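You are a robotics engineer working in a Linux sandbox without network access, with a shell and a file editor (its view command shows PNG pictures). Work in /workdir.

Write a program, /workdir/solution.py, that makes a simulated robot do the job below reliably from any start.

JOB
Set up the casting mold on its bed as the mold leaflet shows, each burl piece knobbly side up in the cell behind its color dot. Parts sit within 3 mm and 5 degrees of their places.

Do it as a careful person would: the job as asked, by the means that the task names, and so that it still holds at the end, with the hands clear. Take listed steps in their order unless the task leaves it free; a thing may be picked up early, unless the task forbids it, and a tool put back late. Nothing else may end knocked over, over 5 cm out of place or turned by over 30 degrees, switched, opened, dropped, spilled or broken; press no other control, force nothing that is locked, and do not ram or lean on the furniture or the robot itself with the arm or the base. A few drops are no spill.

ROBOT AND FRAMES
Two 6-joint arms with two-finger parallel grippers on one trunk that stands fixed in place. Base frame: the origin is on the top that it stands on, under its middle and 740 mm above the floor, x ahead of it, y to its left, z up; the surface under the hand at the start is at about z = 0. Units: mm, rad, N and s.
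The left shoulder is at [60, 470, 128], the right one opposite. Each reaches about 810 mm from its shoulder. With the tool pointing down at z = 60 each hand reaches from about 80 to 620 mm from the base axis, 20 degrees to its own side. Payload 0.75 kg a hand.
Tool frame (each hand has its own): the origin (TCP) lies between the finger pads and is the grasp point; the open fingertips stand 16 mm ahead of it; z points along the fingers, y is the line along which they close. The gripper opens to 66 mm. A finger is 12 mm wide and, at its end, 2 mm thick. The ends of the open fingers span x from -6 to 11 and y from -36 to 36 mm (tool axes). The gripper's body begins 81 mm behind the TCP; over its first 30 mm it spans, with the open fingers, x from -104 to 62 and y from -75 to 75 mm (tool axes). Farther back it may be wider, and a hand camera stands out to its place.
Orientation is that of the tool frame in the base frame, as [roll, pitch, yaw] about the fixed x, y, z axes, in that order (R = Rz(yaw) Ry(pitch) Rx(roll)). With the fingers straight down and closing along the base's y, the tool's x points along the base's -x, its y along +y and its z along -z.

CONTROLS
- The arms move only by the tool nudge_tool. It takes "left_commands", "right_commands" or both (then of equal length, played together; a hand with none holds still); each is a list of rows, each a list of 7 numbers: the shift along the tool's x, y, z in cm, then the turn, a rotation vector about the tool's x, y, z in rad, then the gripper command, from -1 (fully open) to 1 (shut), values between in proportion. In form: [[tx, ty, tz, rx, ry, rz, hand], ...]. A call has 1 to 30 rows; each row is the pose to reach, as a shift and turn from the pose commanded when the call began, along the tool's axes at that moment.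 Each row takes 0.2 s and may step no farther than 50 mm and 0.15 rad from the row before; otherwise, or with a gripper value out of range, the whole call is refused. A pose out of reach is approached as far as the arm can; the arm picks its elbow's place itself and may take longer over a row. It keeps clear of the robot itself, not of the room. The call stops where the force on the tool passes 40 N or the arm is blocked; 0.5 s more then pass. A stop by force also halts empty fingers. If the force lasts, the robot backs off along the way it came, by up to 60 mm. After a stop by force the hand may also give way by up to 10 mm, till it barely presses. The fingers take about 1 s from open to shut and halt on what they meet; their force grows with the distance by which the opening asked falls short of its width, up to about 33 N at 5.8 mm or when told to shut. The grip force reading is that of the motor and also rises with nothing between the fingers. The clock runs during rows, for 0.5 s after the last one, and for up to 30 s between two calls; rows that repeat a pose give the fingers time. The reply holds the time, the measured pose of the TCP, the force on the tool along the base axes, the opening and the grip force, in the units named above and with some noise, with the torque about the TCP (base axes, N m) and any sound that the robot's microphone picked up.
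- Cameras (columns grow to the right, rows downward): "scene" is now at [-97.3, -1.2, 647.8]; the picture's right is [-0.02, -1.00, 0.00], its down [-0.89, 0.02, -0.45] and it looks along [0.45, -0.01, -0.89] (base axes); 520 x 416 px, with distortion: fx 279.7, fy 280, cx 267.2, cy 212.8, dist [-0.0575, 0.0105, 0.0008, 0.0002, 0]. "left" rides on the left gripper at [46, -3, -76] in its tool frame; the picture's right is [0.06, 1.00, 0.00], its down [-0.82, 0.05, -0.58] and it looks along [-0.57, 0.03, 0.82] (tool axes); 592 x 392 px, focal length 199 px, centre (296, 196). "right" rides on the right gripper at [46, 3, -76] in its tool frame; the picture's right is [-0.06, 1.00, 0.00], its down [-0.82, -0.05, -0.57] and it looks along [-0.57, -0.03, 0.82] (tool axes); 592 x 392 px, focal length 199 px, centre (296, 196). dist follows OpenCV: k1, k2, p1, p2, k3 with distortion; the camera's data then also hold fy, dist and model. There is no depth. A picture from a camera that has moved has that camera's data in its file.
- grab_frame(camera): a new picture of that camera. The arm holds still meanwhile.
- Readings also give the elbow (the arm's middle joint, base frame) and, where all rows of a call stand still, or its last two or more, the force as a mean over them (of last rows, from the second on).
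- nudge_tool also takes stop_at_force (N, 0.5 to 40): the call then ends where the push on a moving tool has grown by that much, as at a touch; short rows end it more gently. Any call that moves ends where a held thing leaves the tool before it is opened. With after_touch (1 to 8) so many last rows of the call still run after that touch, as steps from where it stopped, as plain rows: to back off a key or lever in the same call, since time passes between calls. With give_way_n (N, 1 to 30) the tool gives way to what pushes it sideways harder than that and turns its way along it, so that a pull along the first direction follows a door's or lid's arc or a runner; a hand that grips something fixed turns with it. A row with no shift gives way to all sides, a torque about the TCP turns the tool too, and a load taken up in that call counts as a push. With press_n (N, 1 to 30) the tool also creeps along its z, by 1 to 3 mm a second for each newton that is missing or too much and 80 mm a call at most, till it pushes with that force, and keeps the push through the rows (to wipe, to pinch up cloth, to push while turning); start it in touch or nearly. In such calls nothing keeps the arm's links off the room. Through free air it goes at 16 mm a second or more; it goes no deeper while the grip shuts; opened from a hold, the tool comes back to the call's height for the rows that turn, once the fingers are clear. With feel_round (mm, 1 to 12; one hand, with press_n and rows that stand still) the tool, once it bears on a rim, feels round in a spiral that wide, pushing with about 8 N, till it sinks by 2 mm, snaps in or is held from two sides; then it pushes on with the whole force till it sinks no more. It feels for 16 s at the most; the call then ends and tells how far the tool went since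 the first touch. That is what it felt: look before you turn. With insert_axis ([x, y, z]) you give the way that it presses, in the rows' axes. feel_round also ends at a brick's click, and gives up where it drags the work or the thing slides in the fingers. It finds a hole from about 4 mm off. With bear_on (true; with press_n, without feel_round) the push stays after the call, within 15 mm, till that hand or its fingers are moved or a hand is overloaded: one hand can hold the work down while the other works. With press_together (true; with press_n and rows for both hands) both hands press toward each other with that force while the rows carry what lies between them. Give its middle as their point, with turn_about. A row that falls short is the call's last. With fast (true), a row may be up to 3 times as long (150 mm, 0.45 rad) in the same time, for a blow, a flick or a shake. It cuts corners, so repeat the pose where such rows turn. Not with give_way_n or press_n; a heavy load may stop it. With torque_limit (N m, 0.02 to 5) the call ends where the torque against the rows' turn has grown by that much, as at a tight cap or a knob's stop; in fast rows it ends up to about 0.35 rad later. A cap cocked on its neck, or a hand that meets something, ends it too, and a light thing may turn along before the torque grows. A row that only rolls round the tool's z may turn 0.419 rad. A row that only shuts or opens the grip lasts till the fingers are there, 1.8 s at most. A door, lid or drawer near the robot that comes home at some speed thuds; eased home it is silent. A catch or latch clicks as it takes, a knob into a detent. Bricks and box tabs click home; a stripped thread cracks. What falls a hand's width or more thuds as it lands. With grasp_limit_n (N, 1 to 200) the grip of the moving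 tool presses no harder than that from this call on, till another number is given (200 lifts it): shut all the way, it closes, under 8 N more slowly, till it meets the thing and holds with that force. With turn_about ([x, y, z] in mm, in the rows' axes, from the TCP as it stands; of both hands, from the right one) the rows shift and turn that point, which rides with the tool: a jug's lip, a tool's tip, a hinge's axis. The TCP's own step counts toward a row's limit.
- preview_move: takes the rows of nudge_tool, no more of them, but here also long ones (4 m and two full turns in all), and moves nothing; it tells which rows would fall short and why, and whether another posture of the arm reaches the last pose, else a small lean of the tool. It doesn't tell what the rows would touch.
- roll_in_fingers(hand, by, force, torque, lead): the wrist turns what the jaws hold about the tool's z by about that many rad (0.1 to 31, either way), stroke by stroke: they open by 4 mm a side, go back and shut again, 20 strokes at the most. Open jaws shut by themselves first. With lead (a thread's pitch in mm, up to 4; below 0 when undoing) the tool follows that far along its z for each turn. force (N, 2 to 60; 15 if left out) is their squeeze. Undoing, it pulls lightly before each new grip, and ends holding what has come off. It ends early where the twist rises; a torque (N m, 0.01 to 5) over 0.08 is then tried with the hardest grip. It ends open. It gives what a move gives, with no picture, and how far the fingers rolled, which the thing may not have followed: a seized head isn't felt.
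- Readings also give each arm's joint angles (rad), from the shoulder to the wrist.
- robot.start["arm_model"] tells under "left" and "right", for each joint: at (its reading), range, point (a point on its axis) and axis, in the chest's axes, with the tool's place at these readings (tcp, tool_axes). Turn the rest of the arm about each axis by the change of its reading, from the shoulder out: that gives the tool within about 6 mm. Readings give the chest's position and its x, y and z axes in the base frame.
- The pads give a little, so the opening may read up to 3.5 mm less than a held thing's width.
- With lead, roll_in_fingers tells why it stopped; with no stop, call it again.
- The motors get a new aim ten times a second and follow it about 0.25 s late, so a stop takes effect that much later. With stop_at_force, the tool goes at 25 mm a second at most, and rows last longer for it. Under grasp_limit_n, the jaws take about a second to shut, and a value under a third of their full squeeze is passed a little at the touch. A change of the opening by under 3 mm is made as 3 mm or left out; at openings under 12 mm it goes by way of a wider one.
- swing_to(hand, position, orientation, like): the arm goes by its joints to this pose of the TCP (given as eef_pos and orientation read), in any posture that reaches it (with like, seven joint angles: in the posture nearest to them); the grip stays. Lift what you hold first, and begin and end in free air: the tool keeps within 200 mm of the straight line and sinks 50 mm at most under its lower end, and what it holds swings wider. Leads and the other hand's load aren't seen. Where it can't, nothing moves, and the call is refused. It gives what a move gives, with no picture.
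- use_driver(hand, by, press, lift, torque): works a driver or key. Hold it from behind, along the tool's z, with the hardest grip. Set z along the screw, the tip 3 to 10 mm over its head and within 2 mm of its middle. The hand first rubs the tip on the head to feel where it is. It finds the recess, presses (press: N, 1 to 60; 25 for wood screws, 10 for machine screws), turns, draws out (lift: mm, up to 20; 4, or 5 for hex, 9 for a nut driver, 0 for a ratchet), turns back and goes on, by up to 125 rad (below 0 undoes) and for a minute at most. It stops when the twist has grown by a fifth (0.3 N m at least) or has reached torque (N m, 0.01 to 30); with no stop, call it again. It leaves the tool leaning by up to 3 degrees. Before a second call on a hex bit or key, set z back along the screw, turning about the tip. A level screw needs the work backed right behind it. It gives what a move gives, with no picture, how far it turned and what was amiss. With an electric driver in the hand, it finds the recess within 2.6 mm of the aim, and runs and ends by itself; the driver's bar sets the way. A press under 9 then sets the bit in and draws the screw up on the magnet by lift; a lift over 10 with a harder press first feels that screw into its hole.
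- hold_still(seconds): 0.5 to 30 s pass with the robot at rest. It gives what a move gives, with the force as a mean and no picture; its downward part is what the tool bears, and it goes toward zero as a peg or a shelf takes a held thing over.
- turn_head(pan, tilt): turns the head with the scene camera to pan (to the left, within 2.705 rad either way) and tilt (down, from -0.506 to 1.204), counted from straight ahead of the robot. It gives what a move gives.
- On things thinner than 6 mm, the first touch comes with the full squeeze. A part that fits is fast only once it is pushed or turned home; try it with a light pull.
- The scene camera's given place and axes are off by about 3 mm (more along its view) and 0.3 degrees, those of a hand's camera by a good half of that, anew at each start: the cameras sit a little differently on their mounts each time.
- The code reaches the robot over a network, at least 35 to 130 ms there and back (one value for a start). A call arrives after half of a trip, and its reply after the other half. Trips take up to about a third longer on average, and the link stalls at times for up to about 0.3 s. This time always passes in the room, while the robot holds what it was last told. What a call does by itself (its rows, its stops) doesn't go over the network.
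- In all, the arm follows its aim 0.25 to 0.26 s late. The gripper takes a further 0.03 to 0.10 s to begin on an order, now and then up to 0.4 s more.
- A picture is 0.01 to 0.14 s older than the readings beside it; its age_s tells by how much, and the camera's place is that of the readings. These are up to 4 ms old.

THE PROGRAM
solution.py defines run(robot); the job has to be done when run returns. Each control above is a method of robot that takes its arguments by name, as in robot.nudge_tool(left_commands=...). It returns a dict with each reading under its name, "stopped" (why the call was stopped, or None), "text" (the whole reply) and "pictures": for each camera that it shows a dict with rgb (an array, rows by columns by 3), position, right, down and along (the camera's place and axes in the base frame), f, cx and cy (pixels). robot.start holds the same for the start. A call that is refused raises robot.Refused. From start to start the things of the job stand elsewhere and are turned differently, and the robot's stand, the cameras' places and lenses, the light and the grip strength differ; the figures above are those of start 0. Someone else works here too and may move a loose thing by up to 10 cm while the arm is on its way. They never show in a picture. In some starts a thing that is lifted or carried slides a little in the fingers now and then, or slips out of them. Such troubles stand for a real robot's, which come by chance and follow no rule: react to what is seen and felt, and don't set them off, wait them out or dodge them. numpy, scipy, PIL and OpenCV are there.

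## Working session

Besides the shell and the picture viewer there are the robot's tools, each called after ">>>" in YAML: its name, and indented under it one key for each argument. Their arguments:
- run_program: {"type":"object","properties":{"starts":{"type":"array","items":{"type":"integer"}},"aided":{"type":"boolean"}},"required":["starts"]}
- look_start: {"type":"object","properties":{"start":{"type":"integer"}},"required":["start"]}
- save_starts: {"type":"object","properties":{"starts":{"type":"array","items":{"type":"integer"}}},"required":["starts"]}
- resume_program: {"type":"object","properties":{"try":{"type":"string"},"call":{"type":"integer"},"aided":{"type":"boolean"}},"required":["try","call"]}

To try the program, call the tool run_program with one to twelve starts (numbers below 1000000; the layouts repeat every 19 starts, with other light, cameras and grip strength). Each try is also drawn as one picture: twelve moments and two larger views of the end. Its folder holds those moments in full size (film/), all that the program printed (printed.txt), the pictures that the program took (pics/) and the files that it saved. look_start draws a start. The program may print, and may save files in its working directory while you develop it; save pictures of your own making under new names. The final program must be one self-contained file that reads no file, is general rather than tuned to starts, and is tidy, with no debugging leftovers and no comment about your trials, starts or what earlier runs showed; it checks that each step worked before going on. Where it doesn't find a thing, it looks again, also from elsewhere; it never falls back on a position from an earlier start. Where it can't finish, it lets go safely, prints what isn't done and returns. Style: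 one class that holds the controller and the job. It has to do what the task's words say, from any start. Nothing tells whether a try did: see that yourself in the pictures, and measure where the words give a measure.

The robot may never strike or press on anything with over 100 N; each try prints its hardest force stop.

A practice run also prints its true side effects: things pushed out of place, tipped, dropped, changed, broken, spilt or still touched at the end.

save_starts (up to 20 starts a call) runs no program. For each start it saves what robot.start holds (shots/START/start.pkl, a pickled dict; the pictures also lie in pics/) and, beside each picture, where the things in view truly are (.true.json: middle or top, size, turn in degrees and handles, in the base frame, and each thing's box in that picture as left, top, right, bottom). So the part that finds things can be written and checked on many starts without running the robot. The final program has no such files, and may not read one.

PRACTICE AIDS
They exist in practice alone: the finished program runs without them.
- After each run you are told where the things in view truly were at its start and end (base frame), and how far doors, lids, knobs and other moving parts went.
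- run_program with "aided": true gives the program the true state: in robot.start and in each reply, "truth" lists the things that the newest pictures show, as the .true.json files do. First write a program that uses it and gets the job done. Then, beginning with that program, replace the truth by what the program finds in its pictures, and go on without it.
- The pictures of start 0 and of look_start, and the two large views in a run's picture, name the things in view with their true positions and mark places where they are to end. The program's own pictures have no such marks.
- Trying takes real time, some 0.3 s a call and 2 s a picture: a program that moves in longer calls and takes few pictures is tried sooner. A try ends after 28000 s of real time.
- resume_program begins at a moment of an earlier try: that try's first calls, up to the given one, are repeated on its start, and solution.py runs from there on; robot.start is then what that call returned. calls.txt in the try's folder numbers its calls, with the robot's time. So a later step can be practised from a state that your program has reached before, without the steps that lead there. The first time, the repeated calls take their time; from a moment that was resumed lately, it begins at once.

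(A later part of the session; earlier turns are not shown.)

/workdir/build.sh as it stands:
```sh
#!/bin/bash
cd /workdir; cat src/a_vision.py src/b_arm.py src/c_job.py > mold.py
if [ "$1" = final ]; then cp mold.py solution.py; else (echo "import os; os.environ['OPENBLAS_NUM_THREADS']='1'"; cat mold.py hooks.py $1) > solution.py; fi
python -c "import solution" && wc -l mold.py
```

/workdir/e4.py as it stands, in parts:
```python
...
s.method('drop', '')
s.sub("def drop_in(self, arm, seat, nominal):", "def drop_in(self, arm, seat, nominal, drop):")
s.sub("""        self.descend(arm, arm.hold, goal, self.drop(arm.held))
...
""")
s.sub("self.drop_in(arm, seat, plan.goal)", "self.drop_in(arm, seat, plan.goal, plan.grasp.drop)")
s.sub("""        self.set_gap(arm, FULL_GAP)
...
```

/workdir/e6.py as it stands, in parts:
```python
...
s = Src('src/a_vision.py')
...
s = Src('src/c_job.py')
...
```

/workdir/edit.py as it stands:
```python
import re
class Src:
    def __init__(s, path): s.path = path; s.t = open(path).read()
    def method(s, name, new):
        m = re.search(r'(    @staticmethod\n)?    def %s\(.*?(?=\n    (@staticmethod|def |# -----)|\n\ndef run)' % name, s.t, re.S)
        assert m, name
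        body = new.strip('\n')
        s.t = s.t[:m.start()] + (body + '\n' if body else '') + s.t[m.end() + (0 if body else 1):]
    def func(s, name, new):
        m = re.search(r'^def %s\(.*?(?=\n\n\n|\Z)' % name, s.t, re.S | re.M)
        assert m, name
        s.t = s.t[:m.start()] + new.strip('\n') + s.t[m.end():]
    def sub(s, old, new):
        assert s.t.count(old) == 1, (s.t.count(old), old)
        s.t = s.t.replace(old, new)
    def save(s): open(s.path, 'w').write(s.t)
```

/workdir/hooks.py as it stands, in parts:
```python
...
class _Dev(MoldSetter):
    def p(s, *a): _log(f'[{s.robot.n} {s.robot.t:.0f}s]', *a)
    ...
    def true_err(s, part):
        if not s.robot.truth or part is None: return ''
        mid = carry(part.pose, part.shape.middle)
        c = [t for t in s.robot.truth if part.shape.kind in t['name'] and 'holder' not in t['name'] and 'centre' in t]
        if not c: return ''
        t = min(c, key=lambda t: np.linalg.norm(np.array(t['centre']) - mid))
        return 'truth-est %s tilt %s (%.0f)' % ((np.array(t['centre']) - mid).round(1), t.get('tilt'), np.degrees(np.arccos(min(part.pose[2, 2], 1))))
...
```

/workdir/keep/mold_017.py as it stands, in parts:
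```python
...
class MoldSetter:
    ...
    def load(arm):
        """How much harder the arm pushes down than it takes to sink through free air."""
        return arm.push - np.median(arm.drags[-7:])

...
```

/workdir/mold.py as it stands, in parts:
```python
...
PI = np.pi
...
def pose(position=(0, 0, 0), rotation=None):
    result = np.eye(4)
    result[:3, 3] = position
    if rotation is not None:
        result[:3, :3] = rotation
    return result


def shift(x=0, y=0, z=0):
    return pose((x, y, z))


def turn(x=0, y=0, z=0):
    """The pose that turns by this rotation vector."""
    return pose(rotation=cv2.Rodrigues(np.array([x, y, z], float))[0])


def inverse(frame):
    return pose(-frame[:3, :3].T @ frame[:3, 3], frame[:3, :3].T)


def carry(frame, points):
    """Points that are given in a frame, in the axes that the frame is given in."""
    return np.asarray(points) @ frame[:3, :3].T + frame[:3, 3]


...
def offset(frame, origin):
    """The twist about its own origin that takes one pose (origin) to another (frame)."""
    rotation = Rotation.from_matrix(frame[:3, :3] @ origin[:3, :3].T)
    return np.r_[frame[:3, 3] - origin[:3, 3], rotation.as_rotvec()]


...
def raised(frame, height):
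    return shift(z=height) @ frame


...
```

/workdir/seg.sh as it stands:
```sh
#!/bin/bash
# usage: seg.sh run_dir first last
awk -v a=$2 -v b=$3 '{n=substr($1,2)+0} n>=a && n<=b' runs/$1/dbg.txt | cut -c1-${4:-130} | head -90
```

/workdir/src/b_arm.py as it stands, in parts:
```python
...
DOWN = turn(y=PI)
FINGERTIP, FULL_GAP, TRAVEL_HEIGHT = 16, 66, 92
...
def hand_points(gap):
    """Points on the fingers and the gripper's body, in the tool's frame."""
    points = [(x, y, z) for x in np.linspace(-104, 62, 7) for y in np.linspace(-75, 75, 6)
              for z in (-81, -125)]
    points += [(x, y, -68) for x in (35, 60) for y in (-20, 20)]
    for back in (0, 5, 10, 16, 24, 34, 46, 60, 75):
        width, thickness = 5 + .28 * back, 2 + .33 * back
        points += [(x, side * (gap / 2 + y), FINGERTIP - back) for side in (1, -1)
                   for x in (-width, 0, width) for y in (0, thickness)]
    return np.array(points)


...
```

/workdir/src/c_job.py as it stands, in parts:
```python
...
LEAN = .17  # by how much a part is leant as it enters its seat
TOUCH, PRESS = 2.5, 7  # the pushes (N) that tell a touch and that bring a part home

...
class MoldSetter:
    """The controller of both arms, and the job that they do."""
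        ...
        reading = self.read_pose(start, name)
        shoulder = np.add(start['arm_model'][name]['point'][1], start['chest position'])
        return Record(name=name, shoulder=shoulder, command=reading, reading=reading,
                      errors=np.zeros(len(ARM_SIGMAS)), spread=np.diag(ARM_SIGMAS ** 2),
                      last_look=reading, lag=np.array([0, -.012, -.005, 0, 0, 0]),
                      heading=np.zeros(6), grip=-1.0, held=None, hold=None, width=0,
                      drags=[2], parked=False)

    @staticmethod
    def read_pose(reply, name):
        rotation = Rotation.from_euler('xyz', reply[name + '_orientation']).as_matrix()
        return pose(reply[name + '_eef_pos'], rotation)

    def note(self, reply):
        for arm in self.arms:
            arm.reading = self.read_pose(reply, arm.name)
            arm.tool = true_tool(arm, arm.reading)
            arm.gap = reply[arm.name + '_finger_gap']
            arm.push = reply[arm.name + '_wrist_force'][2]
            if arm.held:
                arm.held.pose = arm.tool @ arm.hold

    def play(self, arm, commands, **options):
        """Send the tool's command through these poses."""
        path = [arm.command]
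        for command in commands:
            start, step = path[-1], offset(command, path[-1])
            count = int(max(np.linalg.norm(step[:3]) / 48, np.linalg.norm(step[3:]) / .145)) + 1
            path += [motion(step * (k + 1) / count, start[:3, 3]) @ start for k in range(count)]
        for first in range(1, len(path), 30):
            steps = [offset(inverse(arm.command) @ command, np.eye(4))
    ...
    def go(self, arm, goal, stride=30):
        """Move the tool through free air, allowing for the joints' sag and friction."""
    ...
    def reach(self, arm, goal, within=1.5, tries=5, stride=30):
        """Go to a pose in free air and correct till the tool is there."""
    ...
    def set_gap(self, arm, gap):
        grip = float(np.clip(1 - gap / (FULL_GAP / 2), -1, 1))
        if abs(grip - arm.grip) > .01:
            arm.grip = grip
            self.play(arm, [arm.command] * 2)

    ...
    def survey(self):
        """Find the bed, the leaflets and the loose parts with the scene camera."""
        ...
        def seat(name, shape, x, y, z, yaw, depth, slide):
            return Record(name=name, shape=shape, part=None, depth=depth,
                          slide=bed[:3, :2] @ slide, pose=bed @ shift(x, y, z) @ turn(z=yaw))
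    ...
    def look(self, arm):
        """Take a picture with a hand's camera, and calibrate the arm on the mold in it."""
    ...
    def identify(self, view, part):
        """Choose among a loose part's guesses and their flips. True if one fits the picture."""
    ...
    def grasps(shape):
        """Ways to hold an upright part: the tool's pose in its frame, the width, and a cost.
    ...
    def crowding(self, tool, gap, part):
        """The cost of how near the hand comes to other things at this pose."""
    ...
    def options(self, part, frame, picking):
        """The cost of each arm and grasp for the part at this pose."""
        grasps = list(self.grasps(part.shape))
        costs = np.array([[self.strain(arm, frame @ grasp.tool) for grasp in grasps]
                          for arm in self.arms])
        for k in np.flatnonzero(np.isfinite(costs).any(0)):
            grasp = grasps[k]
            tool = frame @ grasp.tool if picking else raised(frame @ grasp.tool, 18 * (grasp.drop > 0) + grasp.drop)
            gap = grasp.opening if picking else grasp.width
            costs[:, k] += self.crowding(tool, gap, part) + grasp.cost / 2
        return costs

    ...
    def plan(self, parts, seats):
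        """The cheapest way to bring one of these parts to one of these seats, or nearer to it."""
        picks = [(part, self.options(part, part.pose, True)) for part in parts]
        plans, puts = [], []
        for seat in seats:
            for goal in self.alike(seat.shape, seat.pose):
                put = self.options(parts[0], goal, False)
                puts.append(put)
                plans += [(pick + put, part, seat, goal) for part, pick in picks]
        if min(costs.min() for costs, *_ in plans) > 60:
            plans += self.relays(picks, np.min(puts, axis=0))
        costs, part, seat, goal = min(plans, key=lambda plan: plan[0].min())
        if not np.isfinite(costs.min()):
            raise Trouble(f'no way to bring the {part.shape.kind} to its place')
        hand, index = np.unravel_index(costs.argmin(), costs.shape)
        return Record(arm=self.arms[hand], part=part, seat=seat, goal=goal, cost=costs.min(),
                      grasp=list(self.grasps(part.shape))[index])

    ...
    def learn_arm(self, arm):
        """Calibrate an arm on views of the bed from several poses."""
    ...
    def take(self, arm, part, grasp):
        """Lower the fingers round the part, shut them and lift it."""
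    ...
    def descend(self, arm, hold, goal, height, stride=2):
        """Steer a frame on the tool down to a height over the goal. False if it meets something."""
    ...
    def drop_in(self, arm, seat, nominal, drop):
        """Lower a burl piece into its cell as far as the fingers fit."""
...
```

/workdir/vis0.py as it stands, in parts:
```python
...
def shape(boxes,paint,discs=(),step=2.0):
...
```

View /workdir/runs/018_start9/film.png

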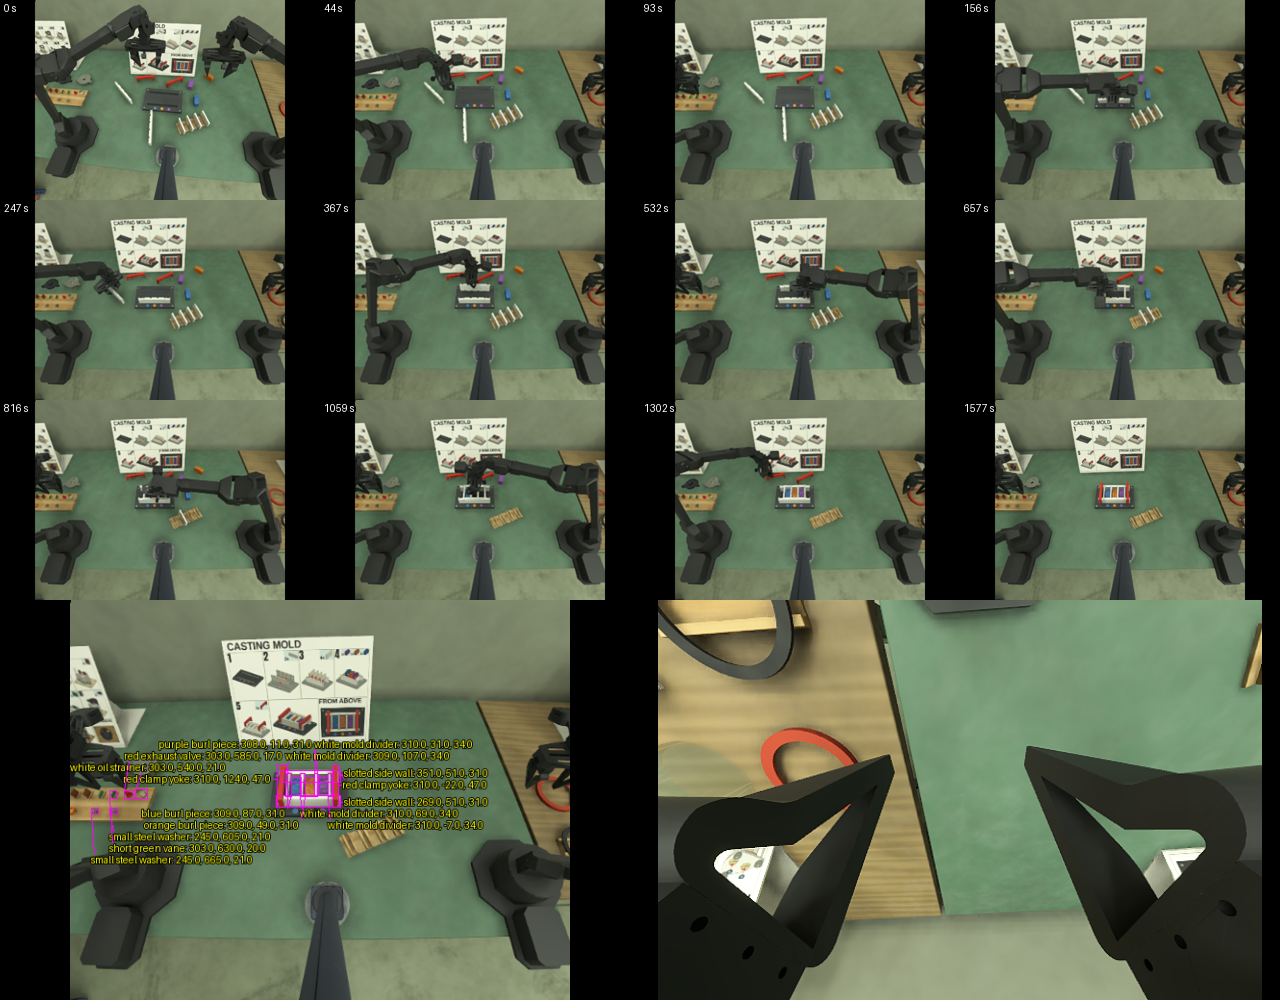

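```bash
cd /workdir && cat zoom.py && ls runs/018_start8/dbg | sed -n 50,70p && ./seg.sh 018_start8 570 607
```

```text
"""zoom.py run out x0 x1 y0 y1 scale call [call...] : raw crops of hand pictures from log.pkl"""
import sys, pickle, numpy as np, cv2
run, out = sys.argv[1:3]; x0,x1,y0,y1 = map(int, sys.argv[3:7]); k=float(sys.argv[7])
start, log = pickle.load(open(f'runs/{run}/log.pkl','rb'))
ims=[]
for n in map(int, sys.argv[8:]):
    name,kw,r = log[n-1]; im = r['pictures'][kw['camera']]['rgb'][y0:y1,x0:x1,::-1]
    im=cv2.resize(np.ascontiguousarray(im),None,fx=k,fy=k,interpolation=cv2.INTER_CUBIC); cv2.putText(im,str(n),(3,14),0,.5,(0,255,255)); ims.append(im)
cv2.imwrite(out, np.hstack(ims))
0452_right.jpg
0452_seat.jpg
0456_id.jpg
0456_right.jpg
0458_id.jpg
0458_right.jpg
0477_right.jpg
0487_right.jpg
0544_right.jpg
0544_seat.jpg
0547_id.jpg
0547_right.jpg
0551_id.jpg
0551_right.jpg
0565_right.jpg
0571_right.jpg
0595_right.jpg
0607_right.jpg
0607_seat.jpg
0611_id.jpg
0611_right.jpg
[570 943s]     creep 0.0 0.0 -0.7 0.0 0.0 -0.3 -> -0.1 0.3 47.1 0.1 -0.2 0.0 load 0.0
[571 943s]   cal right True 360/387 [-0.04 -0.16 -0.45  0.04  0.05 -0.05]
[571 943s]   held burl ['77/110', '78/110'] change [0.1 0.3 0.1] truth-est [-0.4  2.5  1.2] tilt 0 (0)
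[571 943s]    descend (3,) {}
[572 945s]     creep 0.0 -0.2 -2.0 0.0 0.0 0.0 -> 0.1 -0.1 45.3 -0.0 -0.3 -0.0 load -0.9
[573 946s]     creep 0.0 0.0 -2.0 0.0 0.0 0.0 -> -0.2 -0.7 42.9 -0.1 -0.3 -0.1 load -0.7
[574 948s]     creep 0.0 0.5 -2.0 0.0 0.0 0.0 -> -0.2 -0.4 39.8 -0.3 -0.1 -0.1 load -0.7
[575 950s]     creep 0.0 0.3 -2.0 0.0 0.0 0.0 -> 0.3 0.1 39.0 -0.2 -0.1 -0.1 load -0.4
[576 951s]     creep -0.2 0.0 -2.0 0.0 0.0 0.0 -> 0.4 0.6 38.0 0.0 -0.2 -0.2 load 0.2
[577 953s]     creep -0.3 -0.4 -2.0 0.0 0.0 0.1 -> 0.3 0.1 34.8 -0.1 -0.2 -0.2 load -0.5
[578 954s]     creep -0.2 0.0 -2.0 0.0 0.0 0.0 -> 0.5 0.4 33.8 0.0 -0.3 -0.2 load 0.9
[579 956s]     creep -0.3 -0.3 -2.0 0.0 0.0 0.2 -> 0.7 0.2 32.2 0.0 -0.3 -0.2 load 0.8
[580 958s]     creep -0.5 0.0 -2.0 0.0 0.0 0.2 -> 0.2 -0.2 29.6 -0.1 -0.2 -0.2 load 0.8
[581 959s]     creep 0.0 0.0 -2.0 0.0 0.0 0.1 -> -0.7 -0.9 25.9 -0.2 -0.0 0.0 load -0.9
[582 961s]     creep 0.5 0.6 -2.0 0.0 0.0 0.0 -> -1.1 -1.1 23.9 -0.4 0.1 0.0 load -0.7
[583 963s]     creep 0.8 0.8 -2.0 0.0 0.0 0.0 -> -1.3 -1.2 20.7 -0.7 0.2 0.2 load 0.2
[584 964s]     creep 0.9 0.9 -2.0 0.5 0.0 0.0 -> 0.8 2.2 19.9 0.3 -0.0 0.3 load 0.6
[585 966s]     creep -0.5 -1.5 -2.0 0.0 0.0 -0.2 -> -0.0 0.9 16.6 0.2 0.0 0.3 load -0.3
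[586 968s]     creep 0.0 -0.6 -2.0 0.0 0.0 -0.2 -> -0.4 0.1 13.9 0.2 0.0 0.1 load 0.4
[587 969s]     creep 0.3 0.0 -2.0 0.0 0.0 0.0 -> -0.1 -0.3 12.3 0.2 0.0 -0.0 load -0.3
[588 971s]     creep 0.0 0.2 -2.0 0.0 0.0 0.0 -> 0.2 0.0 12.1 0.3 -0.0 -0.0 load 0.3
[589 972s]     creep 0.0 0.0 -2.0 0.0 0.0 0.0 -> 0.6 0.5 11.6 0.4 -0.1 -0.1 load 0.7
[590 974s]     creep -0.4 -0.4 -2.0 0.0 0.0 0.0 -> 0.5 -0.1 9.1 0.5 -0.1 -0.1 load 2.5
[591 976s]     creep -0.3 0.0 -2.0 -0.3 0.0 0.0 -> 0.8 -0.2 7.5 0.4 -0.2 -0.1 load 1.3
[592 977s]     creep -0.5 0.0 -2.0 0.0 0.0 0.0 -> 1.1 0.1 5.9 0.5 -0.3 -0.1 load 1.9
[593 979s]     creep -0.8 0.0 -2.0 -0.3 0.0 0.0 -> -1.8 -0.2 2.7 0.0 0.1 -0.4 load -1.3
[595 980s]   cal right False 166/418 [-0.1  -0.38  0.92  0.02  0.02 -0.16]
[595 980s] WALLS [-7.01  9.25] [-6.4   7.45]
[596 982s]     creep 0.0 0.0 4.0 0.0 0.0 0.0 -> 1.7 -0.1 0.2 -0.0 -0.1 -0.4 load -3.1
[597 983s]     creep 0.0 0.0 4.0 0.0 0.0 0.0 -> 0.6 -1.0 2.3 -0.5 0.1 -0.1 load -4.4
[598 985s]     creep 0.9 0.7 4.0 0.5 0.0 -0.2 -> 0.5 -1.0 2.7 -0.5 0.1 -0.1 load -2.0
[599 987s]     creep 1.0 0.7 4.0 0.5 0.0 -0.2 -> 0.1 -1.1 3.1 -0.5 0.2 -0.1 load -4.1
[600 988s]     creep 1.3 0.8 4.0 0.5 0.0 -0.2 -> 0.6 -1.0 3.9 -0.3 0.5 -0.3 load -6.6
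[601 990s]     creep 0.9 0.7 4.0 0.0 -0.4 0.0 -> 2.0 -0.8 7.0 -0.3 0.5 -0.4 load -7.2
[602 991s]     creep 0.0 0.6 4.0 0.0 -0.4 0.0 -> 3.7 -0.1 12.7 -0.2 -0.2 -0.3 load -4.5
[603 993s]     creep -1.3 0.0 4.0 0.0 0.0 0.0 -> 3.4 0.5 16.4 0.1 -0.3 -0.3 load -6.4
[607 996s]   cal right True 507/560 [ 0.22 -0.89 -0.56  0.24  0.07 -0.08]
[607 996s] SEATED blue burl piece True 0.90 [ 0.73  0.57  0.01 -0.   -0.01  2.91]
[607 996s] plan burl [ 320. -379.] right orange burl piece cost 13 lean 0 w 58.0 0.0s
```

```bash
cd /workdir && python zoom.py 018_start8 tmp/z.png 100 500 40 330 1.5 571 595 607
```

```text
(no output)
```

View /workdir/tmp/z.png

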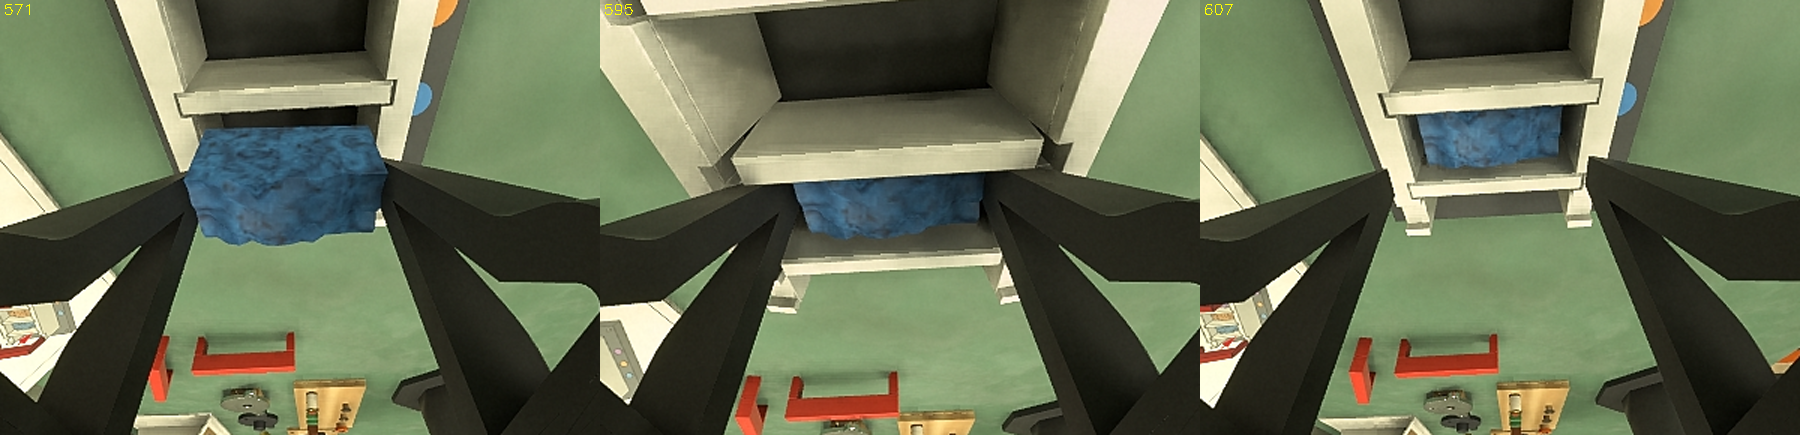

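```bash
cd /workdir && grep -n -E "'burl'|drop" keep/mold_017.py | head -20; for s in 4 1 5 7; do echo == $s; grep -n -E "SEATED.*burl" runs/017_start$s/dbg.txt | cut -c1-110;  for l in $(grep -n -E "SEATED.*burl" runs/017_start$s/dbg.txt | cut -d: -f1); do head -$l runs/017_start$s/dbg.txt | grep creep | tail -1 | cut -c1-120; done; python - <<E
import pickle,numpy as np
st,log=pickle.load(open('runs/017_start$s/log.pkl','rb'))
T=[r['truth'] for n,k,r in log if r.get('truth')]
seen={}
for t in T:
    for x in t:
        if 'burl' in x['name'] and 'centre' in x: seen[x['name']]=x
for x in seen.values(): print({k:v for k,v in x.items() if k in('name','centre','turn','size','tilt','yaw')})
E
done
```

```text
145:BURLS = [make_shape('burl', colour, [(-29, 29, -12.5, 12.5, 0, 31)])
245:        shade = 0 if body.shape.kind == 'burl' else .45
840:        if part.shape.kind == 'burl':
870:        if fit.share < (.4 if part.shape.kind == 'burl' else .5) or fit.matched < 15:
884:                         'burl': (13, (0,))}[shape.kind]
885:        for quarter in range(0, 4, 1 if shape.kind == 'burl' else 2):
887:            drop = (24, 17)[quarter % 2] if shape.kind == 'burl' else 0
892:                    cost = (12 if lean < 0 else 5) * abs(lean) + abs(place) / 12 + 8 * (drop > 20)
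893:                    yield Record(tool=tool, width=width, cost=cost, drop=drop,
937:            tool = frame @ grasp.tool if picking else raised(frame @ grasp.tool, grasp.drop)
1194:    def drop_in(self, arm, seat, nominal, drop):
1202:        self.descend(arm, arm.hold, goal, drop)
1216:        if part.shape.kind == 'burl':
1233:        elif part.shape.kind == 'burl':
1234:            self.drop_in(arm, seat, plan.goal, plan.grasp.drop)
1237:        self.let_go(arm, 5 if part.shape.kind == 'burl' else 7 if part.shape is YOKE else 14)
== 4
465:[528 835s] SEATED blue burl piece True 0.90 [0. 0. 0. 0. 0. 0.]
508:[576 903s] SEATED orange burl piece True 0.87 [0. 0. 0. 0. 0. 0.]
550:[623 972s] SEATED purple burl piece True 0.87 [0. 0. 0. 0. 0. 0.]
[523 831s]     creep 0.4 0.5 -1.9 0.0 0.0 0.0 -> 0.6 0.5 15.3 -0.1 -0.2 0.2 load -1.9
[571 898s]     creep 0.6 -0.2 -2.0 0.0 0.0 0.0 -> -1.3 -0.4 17.3 0.1 -0.1 -0.1 load -0.1
[618 968s]     creep 0.0 0.2 -1.4 0.0 0.0 0.0 -> 0.1 0.6 17.1 -0.4 0.1 -0.0 load 0.4
{'name': 'blue burl piece', 'centre': [261.0, 38.0, 31.0], 'size': [25.0, 58.0, 33.0], 'yaw': -89.0, 'tilt': 0}
{'name': 'orange burl piece', 'centre': [261.0, 0.0, 31.0], 'size': [25.0, 58.0, 33.0], 'yaw': 90.0, 'tilt': 0}
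{'name': 'purple burl piece', 'centre': [261.0, -39.0, 31.0], 'size': [25.0, 58.0, 33.0], 'yaw': -90.0, 'tilt': 0}
== 1
470:[529 856s] SEATED blue burl piece True 0.81 [0. 0. 0. 0. 0. 0.]
507:[570 914s] SEATED orange burl piece True 0.87 [0. 0. 0. 0. 0. 0.]
547:[614 975s] SEATED purple burl piece True 0.94 [0. 0. 0. 0. 0. 0.]
[524 851s]     creep 0.0 0.2 -2.0 0.0 0.3 0.0 -> -0.9 -1.4 16.1 -0.4 -0.0 -0.1 load -4.6
[565 910s]     creep 0.0 0.0 -2.0 -0.3 0.0 0.0 -> 2.2 2.5 16.6 0.6 -0.4 -0.2 load -4.4
[609 970s]     creep -0.3 -0.9 -2.0 0.0 0.0 0.0 -> -0.3 -0.6 16.7 -0.0 0.1 0.3 load 0.9
{'name': 'blue burl piece', 'centre': [309.0, 36.0, 31.0], 'size': [25.0, 58.0, 33.0], 'yaw': -90.0, 'tilt': 0}
{'name': 'orange burl piece', 'centre': [311.0, -2.0, 31.0], 'size': [25.0, 58.0, 33.0], 'yaw': -89.0, 'tilt': 0}
{'name': 'purple burl piece', 'centre': [309.0, -37.0, 31.0], 'size': [25.0, 58.0, 33.0], 'yaw': -88.0, 'tilt': 0}
== 5
520:[572 903s] SEATED blue burl piece True 0.85 [0. 0. 0. 0. 0. 0.]
559:[615 964s] SEATED orange burl piece True 0.86 [0. 0. 0. 0. 0. 0.]
604:[664 1029s] SEATED purple burl piece True 0.90 [0. 0. 0. 0. 0. 0.]
[567 898s]     creep -0.5 0.5 -2.0 0.0 0.4 0.0 -> -0.0 -2.3 16.9 -0.6 -0.2 0.0 load -3.4
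[610 959s]     creep 0.8 0.4 -1.6 0.0 0.0 0.0 -> -0.5 0.0 17.3 -0.1 -0.2 -0.0 load 2.6
[659 1024s]     creep 0.0 0.0 -1.8 0.0 0.0 0.0 -> -0.1 0.1 16.9 -0.1 -0.1 -0.1 load 0.9
{'name': 'blue burl piece', 'centre': [261.0, 36.0, 31.0], 'size': [25.0, 58.0, 33.0], 'yaw': -90.0, 'tilt': 0}
{'name': 'orange burl piece', 'centre': [260.0, 0.0, 31.0], 'size': [25.0, 58.0, 33.0], 'yaw': 86.0, 'tilt': 0}
{'name': 'purple burl piece', 'centre': [263.0, -39.0, 31.0], 'size': [25.0, 58.0, 33.0], 'yaw': -88.0, 'tilt': 0}
== 7
481:[536 847s] SEATED blue burl piece True 0.88 [0. 0. 0. 0. 0. 0.]
524:[584 919s] SEATED orange burl piece True 0.81 [0. 0. 0. 0. 0. 0.]
565:[631 991s] SEATED purple burl piece True 0.84 [0. 0. 0. 0. 0. 0.]
[531 842s]     creep -0.4 -0.3 -2.0 0.0 0.0 0.0 -> -0.1 -0.3 16.2 0.0 0.2 -0.1 load 0.5
[579 914s]     creep 0.0 0.0 -1.1 0.0 0.0 0.1 -> -0.5 -0.1 16.3 0.0 0.2 -0.1 load 0.3
[626 987s]     creep 0.0 0.0 -0.6 0.0 0.0 0.0 -> -0.3 0.1 16.8 -0.1 0.2 0.1 load -0.7
{'name': 'blue burl piece', 'centre': [308.0, -14.0, 31.0], 'size': [25.0, 58.0, 33.0], 'yaw': 91.0, 'tilt': 0}
{'name': 'orange burl piece', 'centre': [310.0, -52.0, 31.0], 'size': [25.0, 58.0, 33.0], 'yaw': 91.0, 'tilt': 0}
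{'name': 'purple burl piece', 'centre': [307.0, -89.0, 31.0], 'size': [25.0, 58.0, 33.0], 'yaw': 90.0, 'tilt': 0}
```

```bash
cd /workdir && cat > x_drop.py <<'E'

def _exp(s):
    s.survey(); arm = s.arms[1]; s.learn_arm(arm)
    import itertools
    for part in s.parts[6:9]:
        part.guesses = []
        for depth, drop, margin in [(12,15,3.3),(12,15,9),(8,10,3.3),(8,10,9),(12,10,3.3),(12,6,3.3),(12,15,3.3),(12,15,9),(8,10,3.3),(8,10,9)]:
            gs = [g for g in s.grasps(part.shape)]
            costs = s.options(part, part.pose, True)[1]
            g = gs[costs.argmin()]
            g.tool = shift(z=12 - depth) @ g.tool
            s.take(arm, part, g)
            spot = pose(part.pose[:3, 3] * (1, 1, 0)) @ turn(z=np.arctan2(part.pose[1, 0], part.pose[0, 0]))
            s.ref = spot
            s.reach(arm, raised(spot, 30) @ inverse(arm.hold), within=2.5)
            s.descend(arm, arm.hold, spot, drop)
            before = part.pose.copy(); gap = arm.gap
            arm.held = None
            MoldSetter.set_gap(s, arm, min(arm.gap + margin, 66))
            moved = offset(arm.tool @ arm.hold, before)
            s.go(arm, raised(arm.tool, 30), stride=6); s.set_gap(arm, 66)
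            part.pose = spot.copy(); part.pose[:2, 3] = before[:2, 3]
            s.identify(s.look(arm), part)
            e = offset(inverse(before) @ part.pose, np.eye(4)) * _DEG
            s.p('DROP', s.parts.index(part) if 0 else '', depth, drop, margin, 'gap', gap, 'len %.1f cross %.1f z %.1f yaw %.1f' % (e[0], e[1], e[2], e[5]), 'handmoved', moved[:3].round(1), s.true_err(part))
_Dev.run = _exp
E
./build.sh x_drop.py
```

```text
1307 mold.py
```

>>> run_program:
  starts: [8]
  aided: true

```text
start 8: the program ran to its end; ended at 1288 s after 865 calls; force stops 0; side effects: none; picture: runs/019_start8/film.png
truly, at the start (base frame, mm): slotted side wall middle [184.0, 54.0, 23.0], turned 77.0 degrees; red clamp yoke middle [491.0, 306.0, 20.0], turned 163.0 degrees; slotted side wall middle [201.0, 290.0, 23.0], turned -88.0 degrees; red clamp yoke middle [378.0, 263.0, 20.0], turned 92.0 degrees; white mold divider middle [191.0, -227.0, 25.0], turned -101.0 degrees; white mold divider middle [183.0, -270.0, 25.0], turned -101.0 degrees; white mold divider middle [174.0, -313.0, 25.0], turned -101.0 degrees; white mold divider middle [166.0, -356.0, 25.0], turned -101.0 degrees; blue burl piece middle [297.0, -304.0, 17.0], turned -53.0 degrees; orange burl piece middle [319.0, -374.0, 17.0], turned -71.0 degrees; purple burl piece middle [388.0, -226.0, 17.0], turned -71.0 degrees; divider holder middle [178.0, -291.0, 8.0], turned -101.0 degrees; mold leaflet middle [571.0, -50.0, 133.0], turned -89.0 degrees
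truly, at the end (base frame, mm): slotted side wall middle [184.0, 54.0, 23.0], turned 77.0 degrees; red clamp yoke middle [491.0, 306.0, 20.0], turned 163.0 degrees; slotted side wall middle [201.0, 290.0, 23.0], turned -88.0 degrees; red clamp yoke middle [378.0, 263.0, 20.0], turned 92.0 degrees; white mold divider middle [191.0, -227.0, 25.0], turned -101.0 degrees; white mold divider middle [183.0, -270.0, 25.0], turned -101.0 degrees; white mold divider middle [174.0, -313.0, 25.0], turned -101.0 degrees; white mold divider middle [166.0, -356.0, 25.0], turned -101.0 degrees; blue burl piece middle [293.0, -300.0, 17.0], turned -51.0 degrees; orange burl piece middle [320.0, -387.0, 17.0], turned -91.0 degrees; purple burl piece middle [370.0, -196.0, 13.0], turned 4.0 degrees; small steel washer middle [245.0, 505.0, 21.0], turned -90.0 degrees; small steel washer middle [245.0, 565.0, 21.0], turned -90.0 degrees; red exhaust valve middle [303.0, 485.0, 17.0], turned -90.0 degrees; short green vane middle [303.0, 530.0, 20.0], turned 0.0 degrees; white oil strainer middle [303.0, 440.0, 21.0], turned -90.0 degrees
cpu 20 calls 865
```

```bash
cd /workdir && grep DROP runs/019_start8/dbg.txt | cut -c1-150
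```

```text
[47 73s] DROP  12 15 3.3 gap 56.9 len 0.5 cross 2.2 z -13.9 yaw 3.3 handmoved [-0.1  0.  -0.4] truth-est [-0.3  1.7  1.6] tilt 0 (0)
[74 117s] DROP  12 15 9 gap 56.9 len 1.8 cross 1.8 z -15.7 yaw -7.5 handmoved [-0.4 -0.4 -1.3] truth-est [0.7 3.4 1.6] tilt 0 (0)
[106 166s] DROP  8 10 3.3 gap 56.9 len 0.3 cross 0.2 z -10.1 yaw 0.7 handmoved [-0.6 -0.3 -1. ] truth-est [-1.1  1.4  1.6] tilt 0 (0)
[132 203s] DROP  8 10 9 gap 57.1 len 3.1 cross 0.4 z -10.4 yaw 0.7 handmoved [ 0.2 -0.4 -0.1] truth-est [-0.9  1.4  1.6] tilt 0 (0)
[160 243s] DROP  12 10 3.3 gap 56.9 len 0.4 cross -0.2 z -9.7 yaw -1.1 handmoved [-0.2 -0.2 -0.2] truth-est [-0.6  1.7  1.6] tilt 0 (0)
[191 288s] DROP  12 6 3.3 gap 56.9 len 0.1 cross -1.3 z -5.9 yaw 0.3 handmoved [-0.6  0.  -1. ] truth-est [-1.1  2.   1.6] tilt 0 (0)
[217 325s] DROP  12 15 3.3 gap 56.9 len 1.3 cross -0.4 z -15.0 yaw -0.5 handmoved [ 0.3 -0.9 -0.1] truth-est [-0.3  1.1  1.6] tilt 0 (0)
[242 360s] DROP  12 15 9 gap 56.9 len 4.0 cross -0.3 z -14.8 yaw 1.7 handmoved [-0.4 -0.2 -0.7] truth-est [-0.9  1.2  1.6] tilt 0 (0)
[272 408s] DROP  8 10 3.3 gap 56.9 len -1.0 cross -0.5 z -10.3 yaw 0.9 handmoved [-0.5 -0.1 -0.4] truth-est [1.  2.6 1.6] tilt 0 (0)
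[300 453s] DROP  8 10 9 gap 56.9 len 1.3 cross 0.6 z -10.4 yaw -0.5 handmoved [-0.2 -0.  -0.7] truth-est [-0.3  1.2  1.6] tilt 0 (0)
[328 493s] DROP  12 15 3.3 gap 56.9 len 0.5 cross 0.0 z -14.6 yaw 0.0 handmoved [ 0.   0.6 -0.7] truth-est [-0.4  2.5  1.6] tilt 0 (0)
[353 528s] DROP  12 15 9 gap 56.9 len -1.6 cross -4.3 z -15.1 yaw 4.8 handmoved [ 0.2  0.  -0.2] truth-est [-1.2  2.   1.6] tilt 0 (0)
[381 568s] DROP  8 10 3.3 gap 56.9 len -0.5 cross -0.3 z -10.2 yaw -0.1 handmoved [-0.5 -0.3 -1.1] truth-est [-0.7  2.3  1.6] tilt 0 (0)
[407 605s] DROP  8 10 9 gap 56.9 len 0.3 cross 0.1 z -10.4 yaw 1.8 handmoved [ 0.  -0.1 -0.2] truth-est [-0.5  2.7  1.6] tilt 0 (0)
[435 645s] DROP  12 10 3.3 gap 56.9 len 1.5 cross 2.7 z -10.3 yaw -6.2 handmoved [-0.2  0.6 -0.1] truth-est [-0.9  2.   1.6] tilt 0 (0)
[465 688s] DROP  12 6 3.3 gap 56.9 len 0.2 cross 1.5 z -6.3 yaw 0.6 handmoved [ 0.  -0.6 -0.4] truth-est [-0.9  2.1  1.6] tilt 0 (0)
[493 733s] DROP  12 15 3.3 gap 56.9 len -1.6 cross 0.9 z -14.9 yaw -3.2 handmoved [-0.7 -0.1 -0.9] truth-est [0.4 3.1 1.6] tilt 0 (0)
[522 779s] DROP  12 15 9 gap 56.9 len -1.0 cross -8.5 z -14.7 yaw -6.2 handmoved [-0.3  1.1 -0.6] truth-est [-0.6  2.7  1.6] tilt 0 (0)
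[550 819s] DROP  8 10 3.3 gap 56.9 len 0.5 cross -0.8 z -9.5 yaw -0.9 handmoved [-0.  -0.5 -0.4] truth-est [-1.2  2.8  1.6] tilt 0 (0)
[577 858s] DROP  8 10 9 gap 56.9 len 2.8 cross -0.3 z -10.3 yaw -4.8 handmoved [-0.6 -0.3 -1.4] truth-est [-0.7  2.4  1.6] tilt 0 (0)
[606 899s] DROP  12 15 3.3 gap 57.1 len 0.4 cross -0.2 z -14.9 yaw -3.7 handmoved [-0.1 -0.1 -0.9] truth-est [-0.5  2.5  1.6] tilt 0 (0)
[634 944s] DROP  12 15 9 gap 57.1 len 0.3 cross 0.4 z -14.7 yaw -1.0 handmoved [ 0.2 -1.  -1.2] truth-est [0.2 2.7 1.6] tilt 0 (0)
[664 992s] DROP  8 10 3.3 gap 57.1 len 0.2 cross 3.7 z -10.6 yaw 1.5 handmoved [-0.  -0.  -0.2] truth-est [-0.4  2.5  1.6] tilt 0 (0)
[691 1030s] DROP  8 10 9 gap 57.1 len -0.1 cross -3.0 z -10.6 yaw 0.8 handmoved [-0.  -0.1 -0.2] truth-est [-0.7  2.4  1.6] tilt 0 (0)
[719 1070s] DROP  12 10 3.3 gap 57.1 len -0.6 cross 0.9 z -10.6 yaw -4.0 handmoved [-0.3 -0.2 -0.8] truth-est [-0.2  2.4  1.6] tilt 0 (0)
[751 1116s] DROP  12 6 3.3 gap 57.1 len -0.2 cross 2.8 z -5.8 yaw 3.2 handmoved [ 0.4  0.4 -0.3] truth-est [-0.9  2.5  1.6] tilt 0 (0)
[778 1154s] DROP  12 15 3.3 gap 57.1 len -0.3 cross -1.1 z -14.8 yaw -0.8 handmoved [-0.6 -0.4 -1. ] truth-est [-0.6  2.   1.6] tilt 0 (0)
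[807 1201s] DROP  12 15 9 gap 57.1 len -0.1 cross -0.0 z -14.8 yaw 0.1 handmoved [-0.2 -0.8 -0.7] truth-est [-11.6  36.1  -2.5] tilt 90 (0)
[838 1250s] DROP  8 10 3.3 gap 56.9 len -0.6 cross 0.1 z -9.8 yaw -3.8 handmoved [ 0.1  0.1 -0.2] truth-est [-2.3  3.7 -2.5] tilt 90 (0)
[865 1288s] DROP  8 10 9 gap 56.9 len 2.6 cross -6.1 z -9.5 yaw -9.9 handmoved [ 0.3  0.1 -0.9] truth-est [-1.1  3.5 -2.5] tilt 90 (0)
```

```bash
cd /workdir && python - <<'E'
from edit import Src
s=Src('src/c_job.py')
s.method('grasps','''
    @staticmethod
    def grasps(shape):
        """Ways to hold an upright part: the tool's pose in its frame, the width, and a cost."""
        depth, places = {'wall': (26, (0, -38, 38)), 'divider': (21, (5,)), 'yoke': (13, (12,)),
                         'burl': (10, (0,))}[shape.kind]
        for quarter in range(0, 4, 1 if shape.kind == 'burl' else 2):
            width = shape.size[1 - quarter % 2]
            for lean in np.radians((0, 10, 20, 30, -12, -24)):
                for place in places:
                    tool = (shift(z=shape.size[2] - depth) @ turn(z=quarter * PI / 2)
                            @ shift(x=-place) @ turn(y=-lean) @ DOWN @ shift(z=-FINGERTIP))
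                    cost = (12 if lean < 0 else 5) * abs(lean) + abs(place) / 12
                    yield Record(tool=tool, width=width, cost=cost, opening=min(width + 24, FULL_GAP))
''')
s.sub("""            tool = frame @ grasp.tool if picking else raised(frame @ grasp.tool, 18 * (grasp.drop > 0) + grasp.drop)
            gap = grasp.opening if picking else grasp.width
            costs[:, k] += self.crowding(tool, gap, part) + grasp.cost / 2""",
"""            gap = grasp.opening if picking else grasp.width
            costs[:, k] += self.crowding(frame @ grasp.tool, gap, part) + grasp.cost / 2""")
s.sub("put = self.options(parts[0], goal, False)","put = self.options(parts[0], raised(goal, 12 * (seat.shape.kind == 'burl')), False)")
s.sub("def drop_in(self, arm, seat, nominal, drop):","def drop_in(self, arm, seat, nominal):")
s.sub("        self.descend(arm, arm.hold, goal, drop)\n","""        tips = carry(inverse(arm.hold), (0, 0, FINGERTIP))[2]
        self.descend(arm, arm.hold, goal, max(seat.depth - CELL_REACH - tips, 2))
""")
s.sub("self.drop_in(arm, seat, plan.goal, plan.grasp.drop)","self.drop_in(arm, seat, plan.goal)")
s.sub("TOUCH, PRESS =","CELL_REACH = 11  # how deep the fingers fit between the walls beside a burl piece\nTOUCH, PRESS =")
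s.save()
s=Src('src/b_arm.py'); s.sub("2 + .33 * back","2 + .45 * back"); s.save()
E
./build.sh
```

```text
1303 mold.py
```

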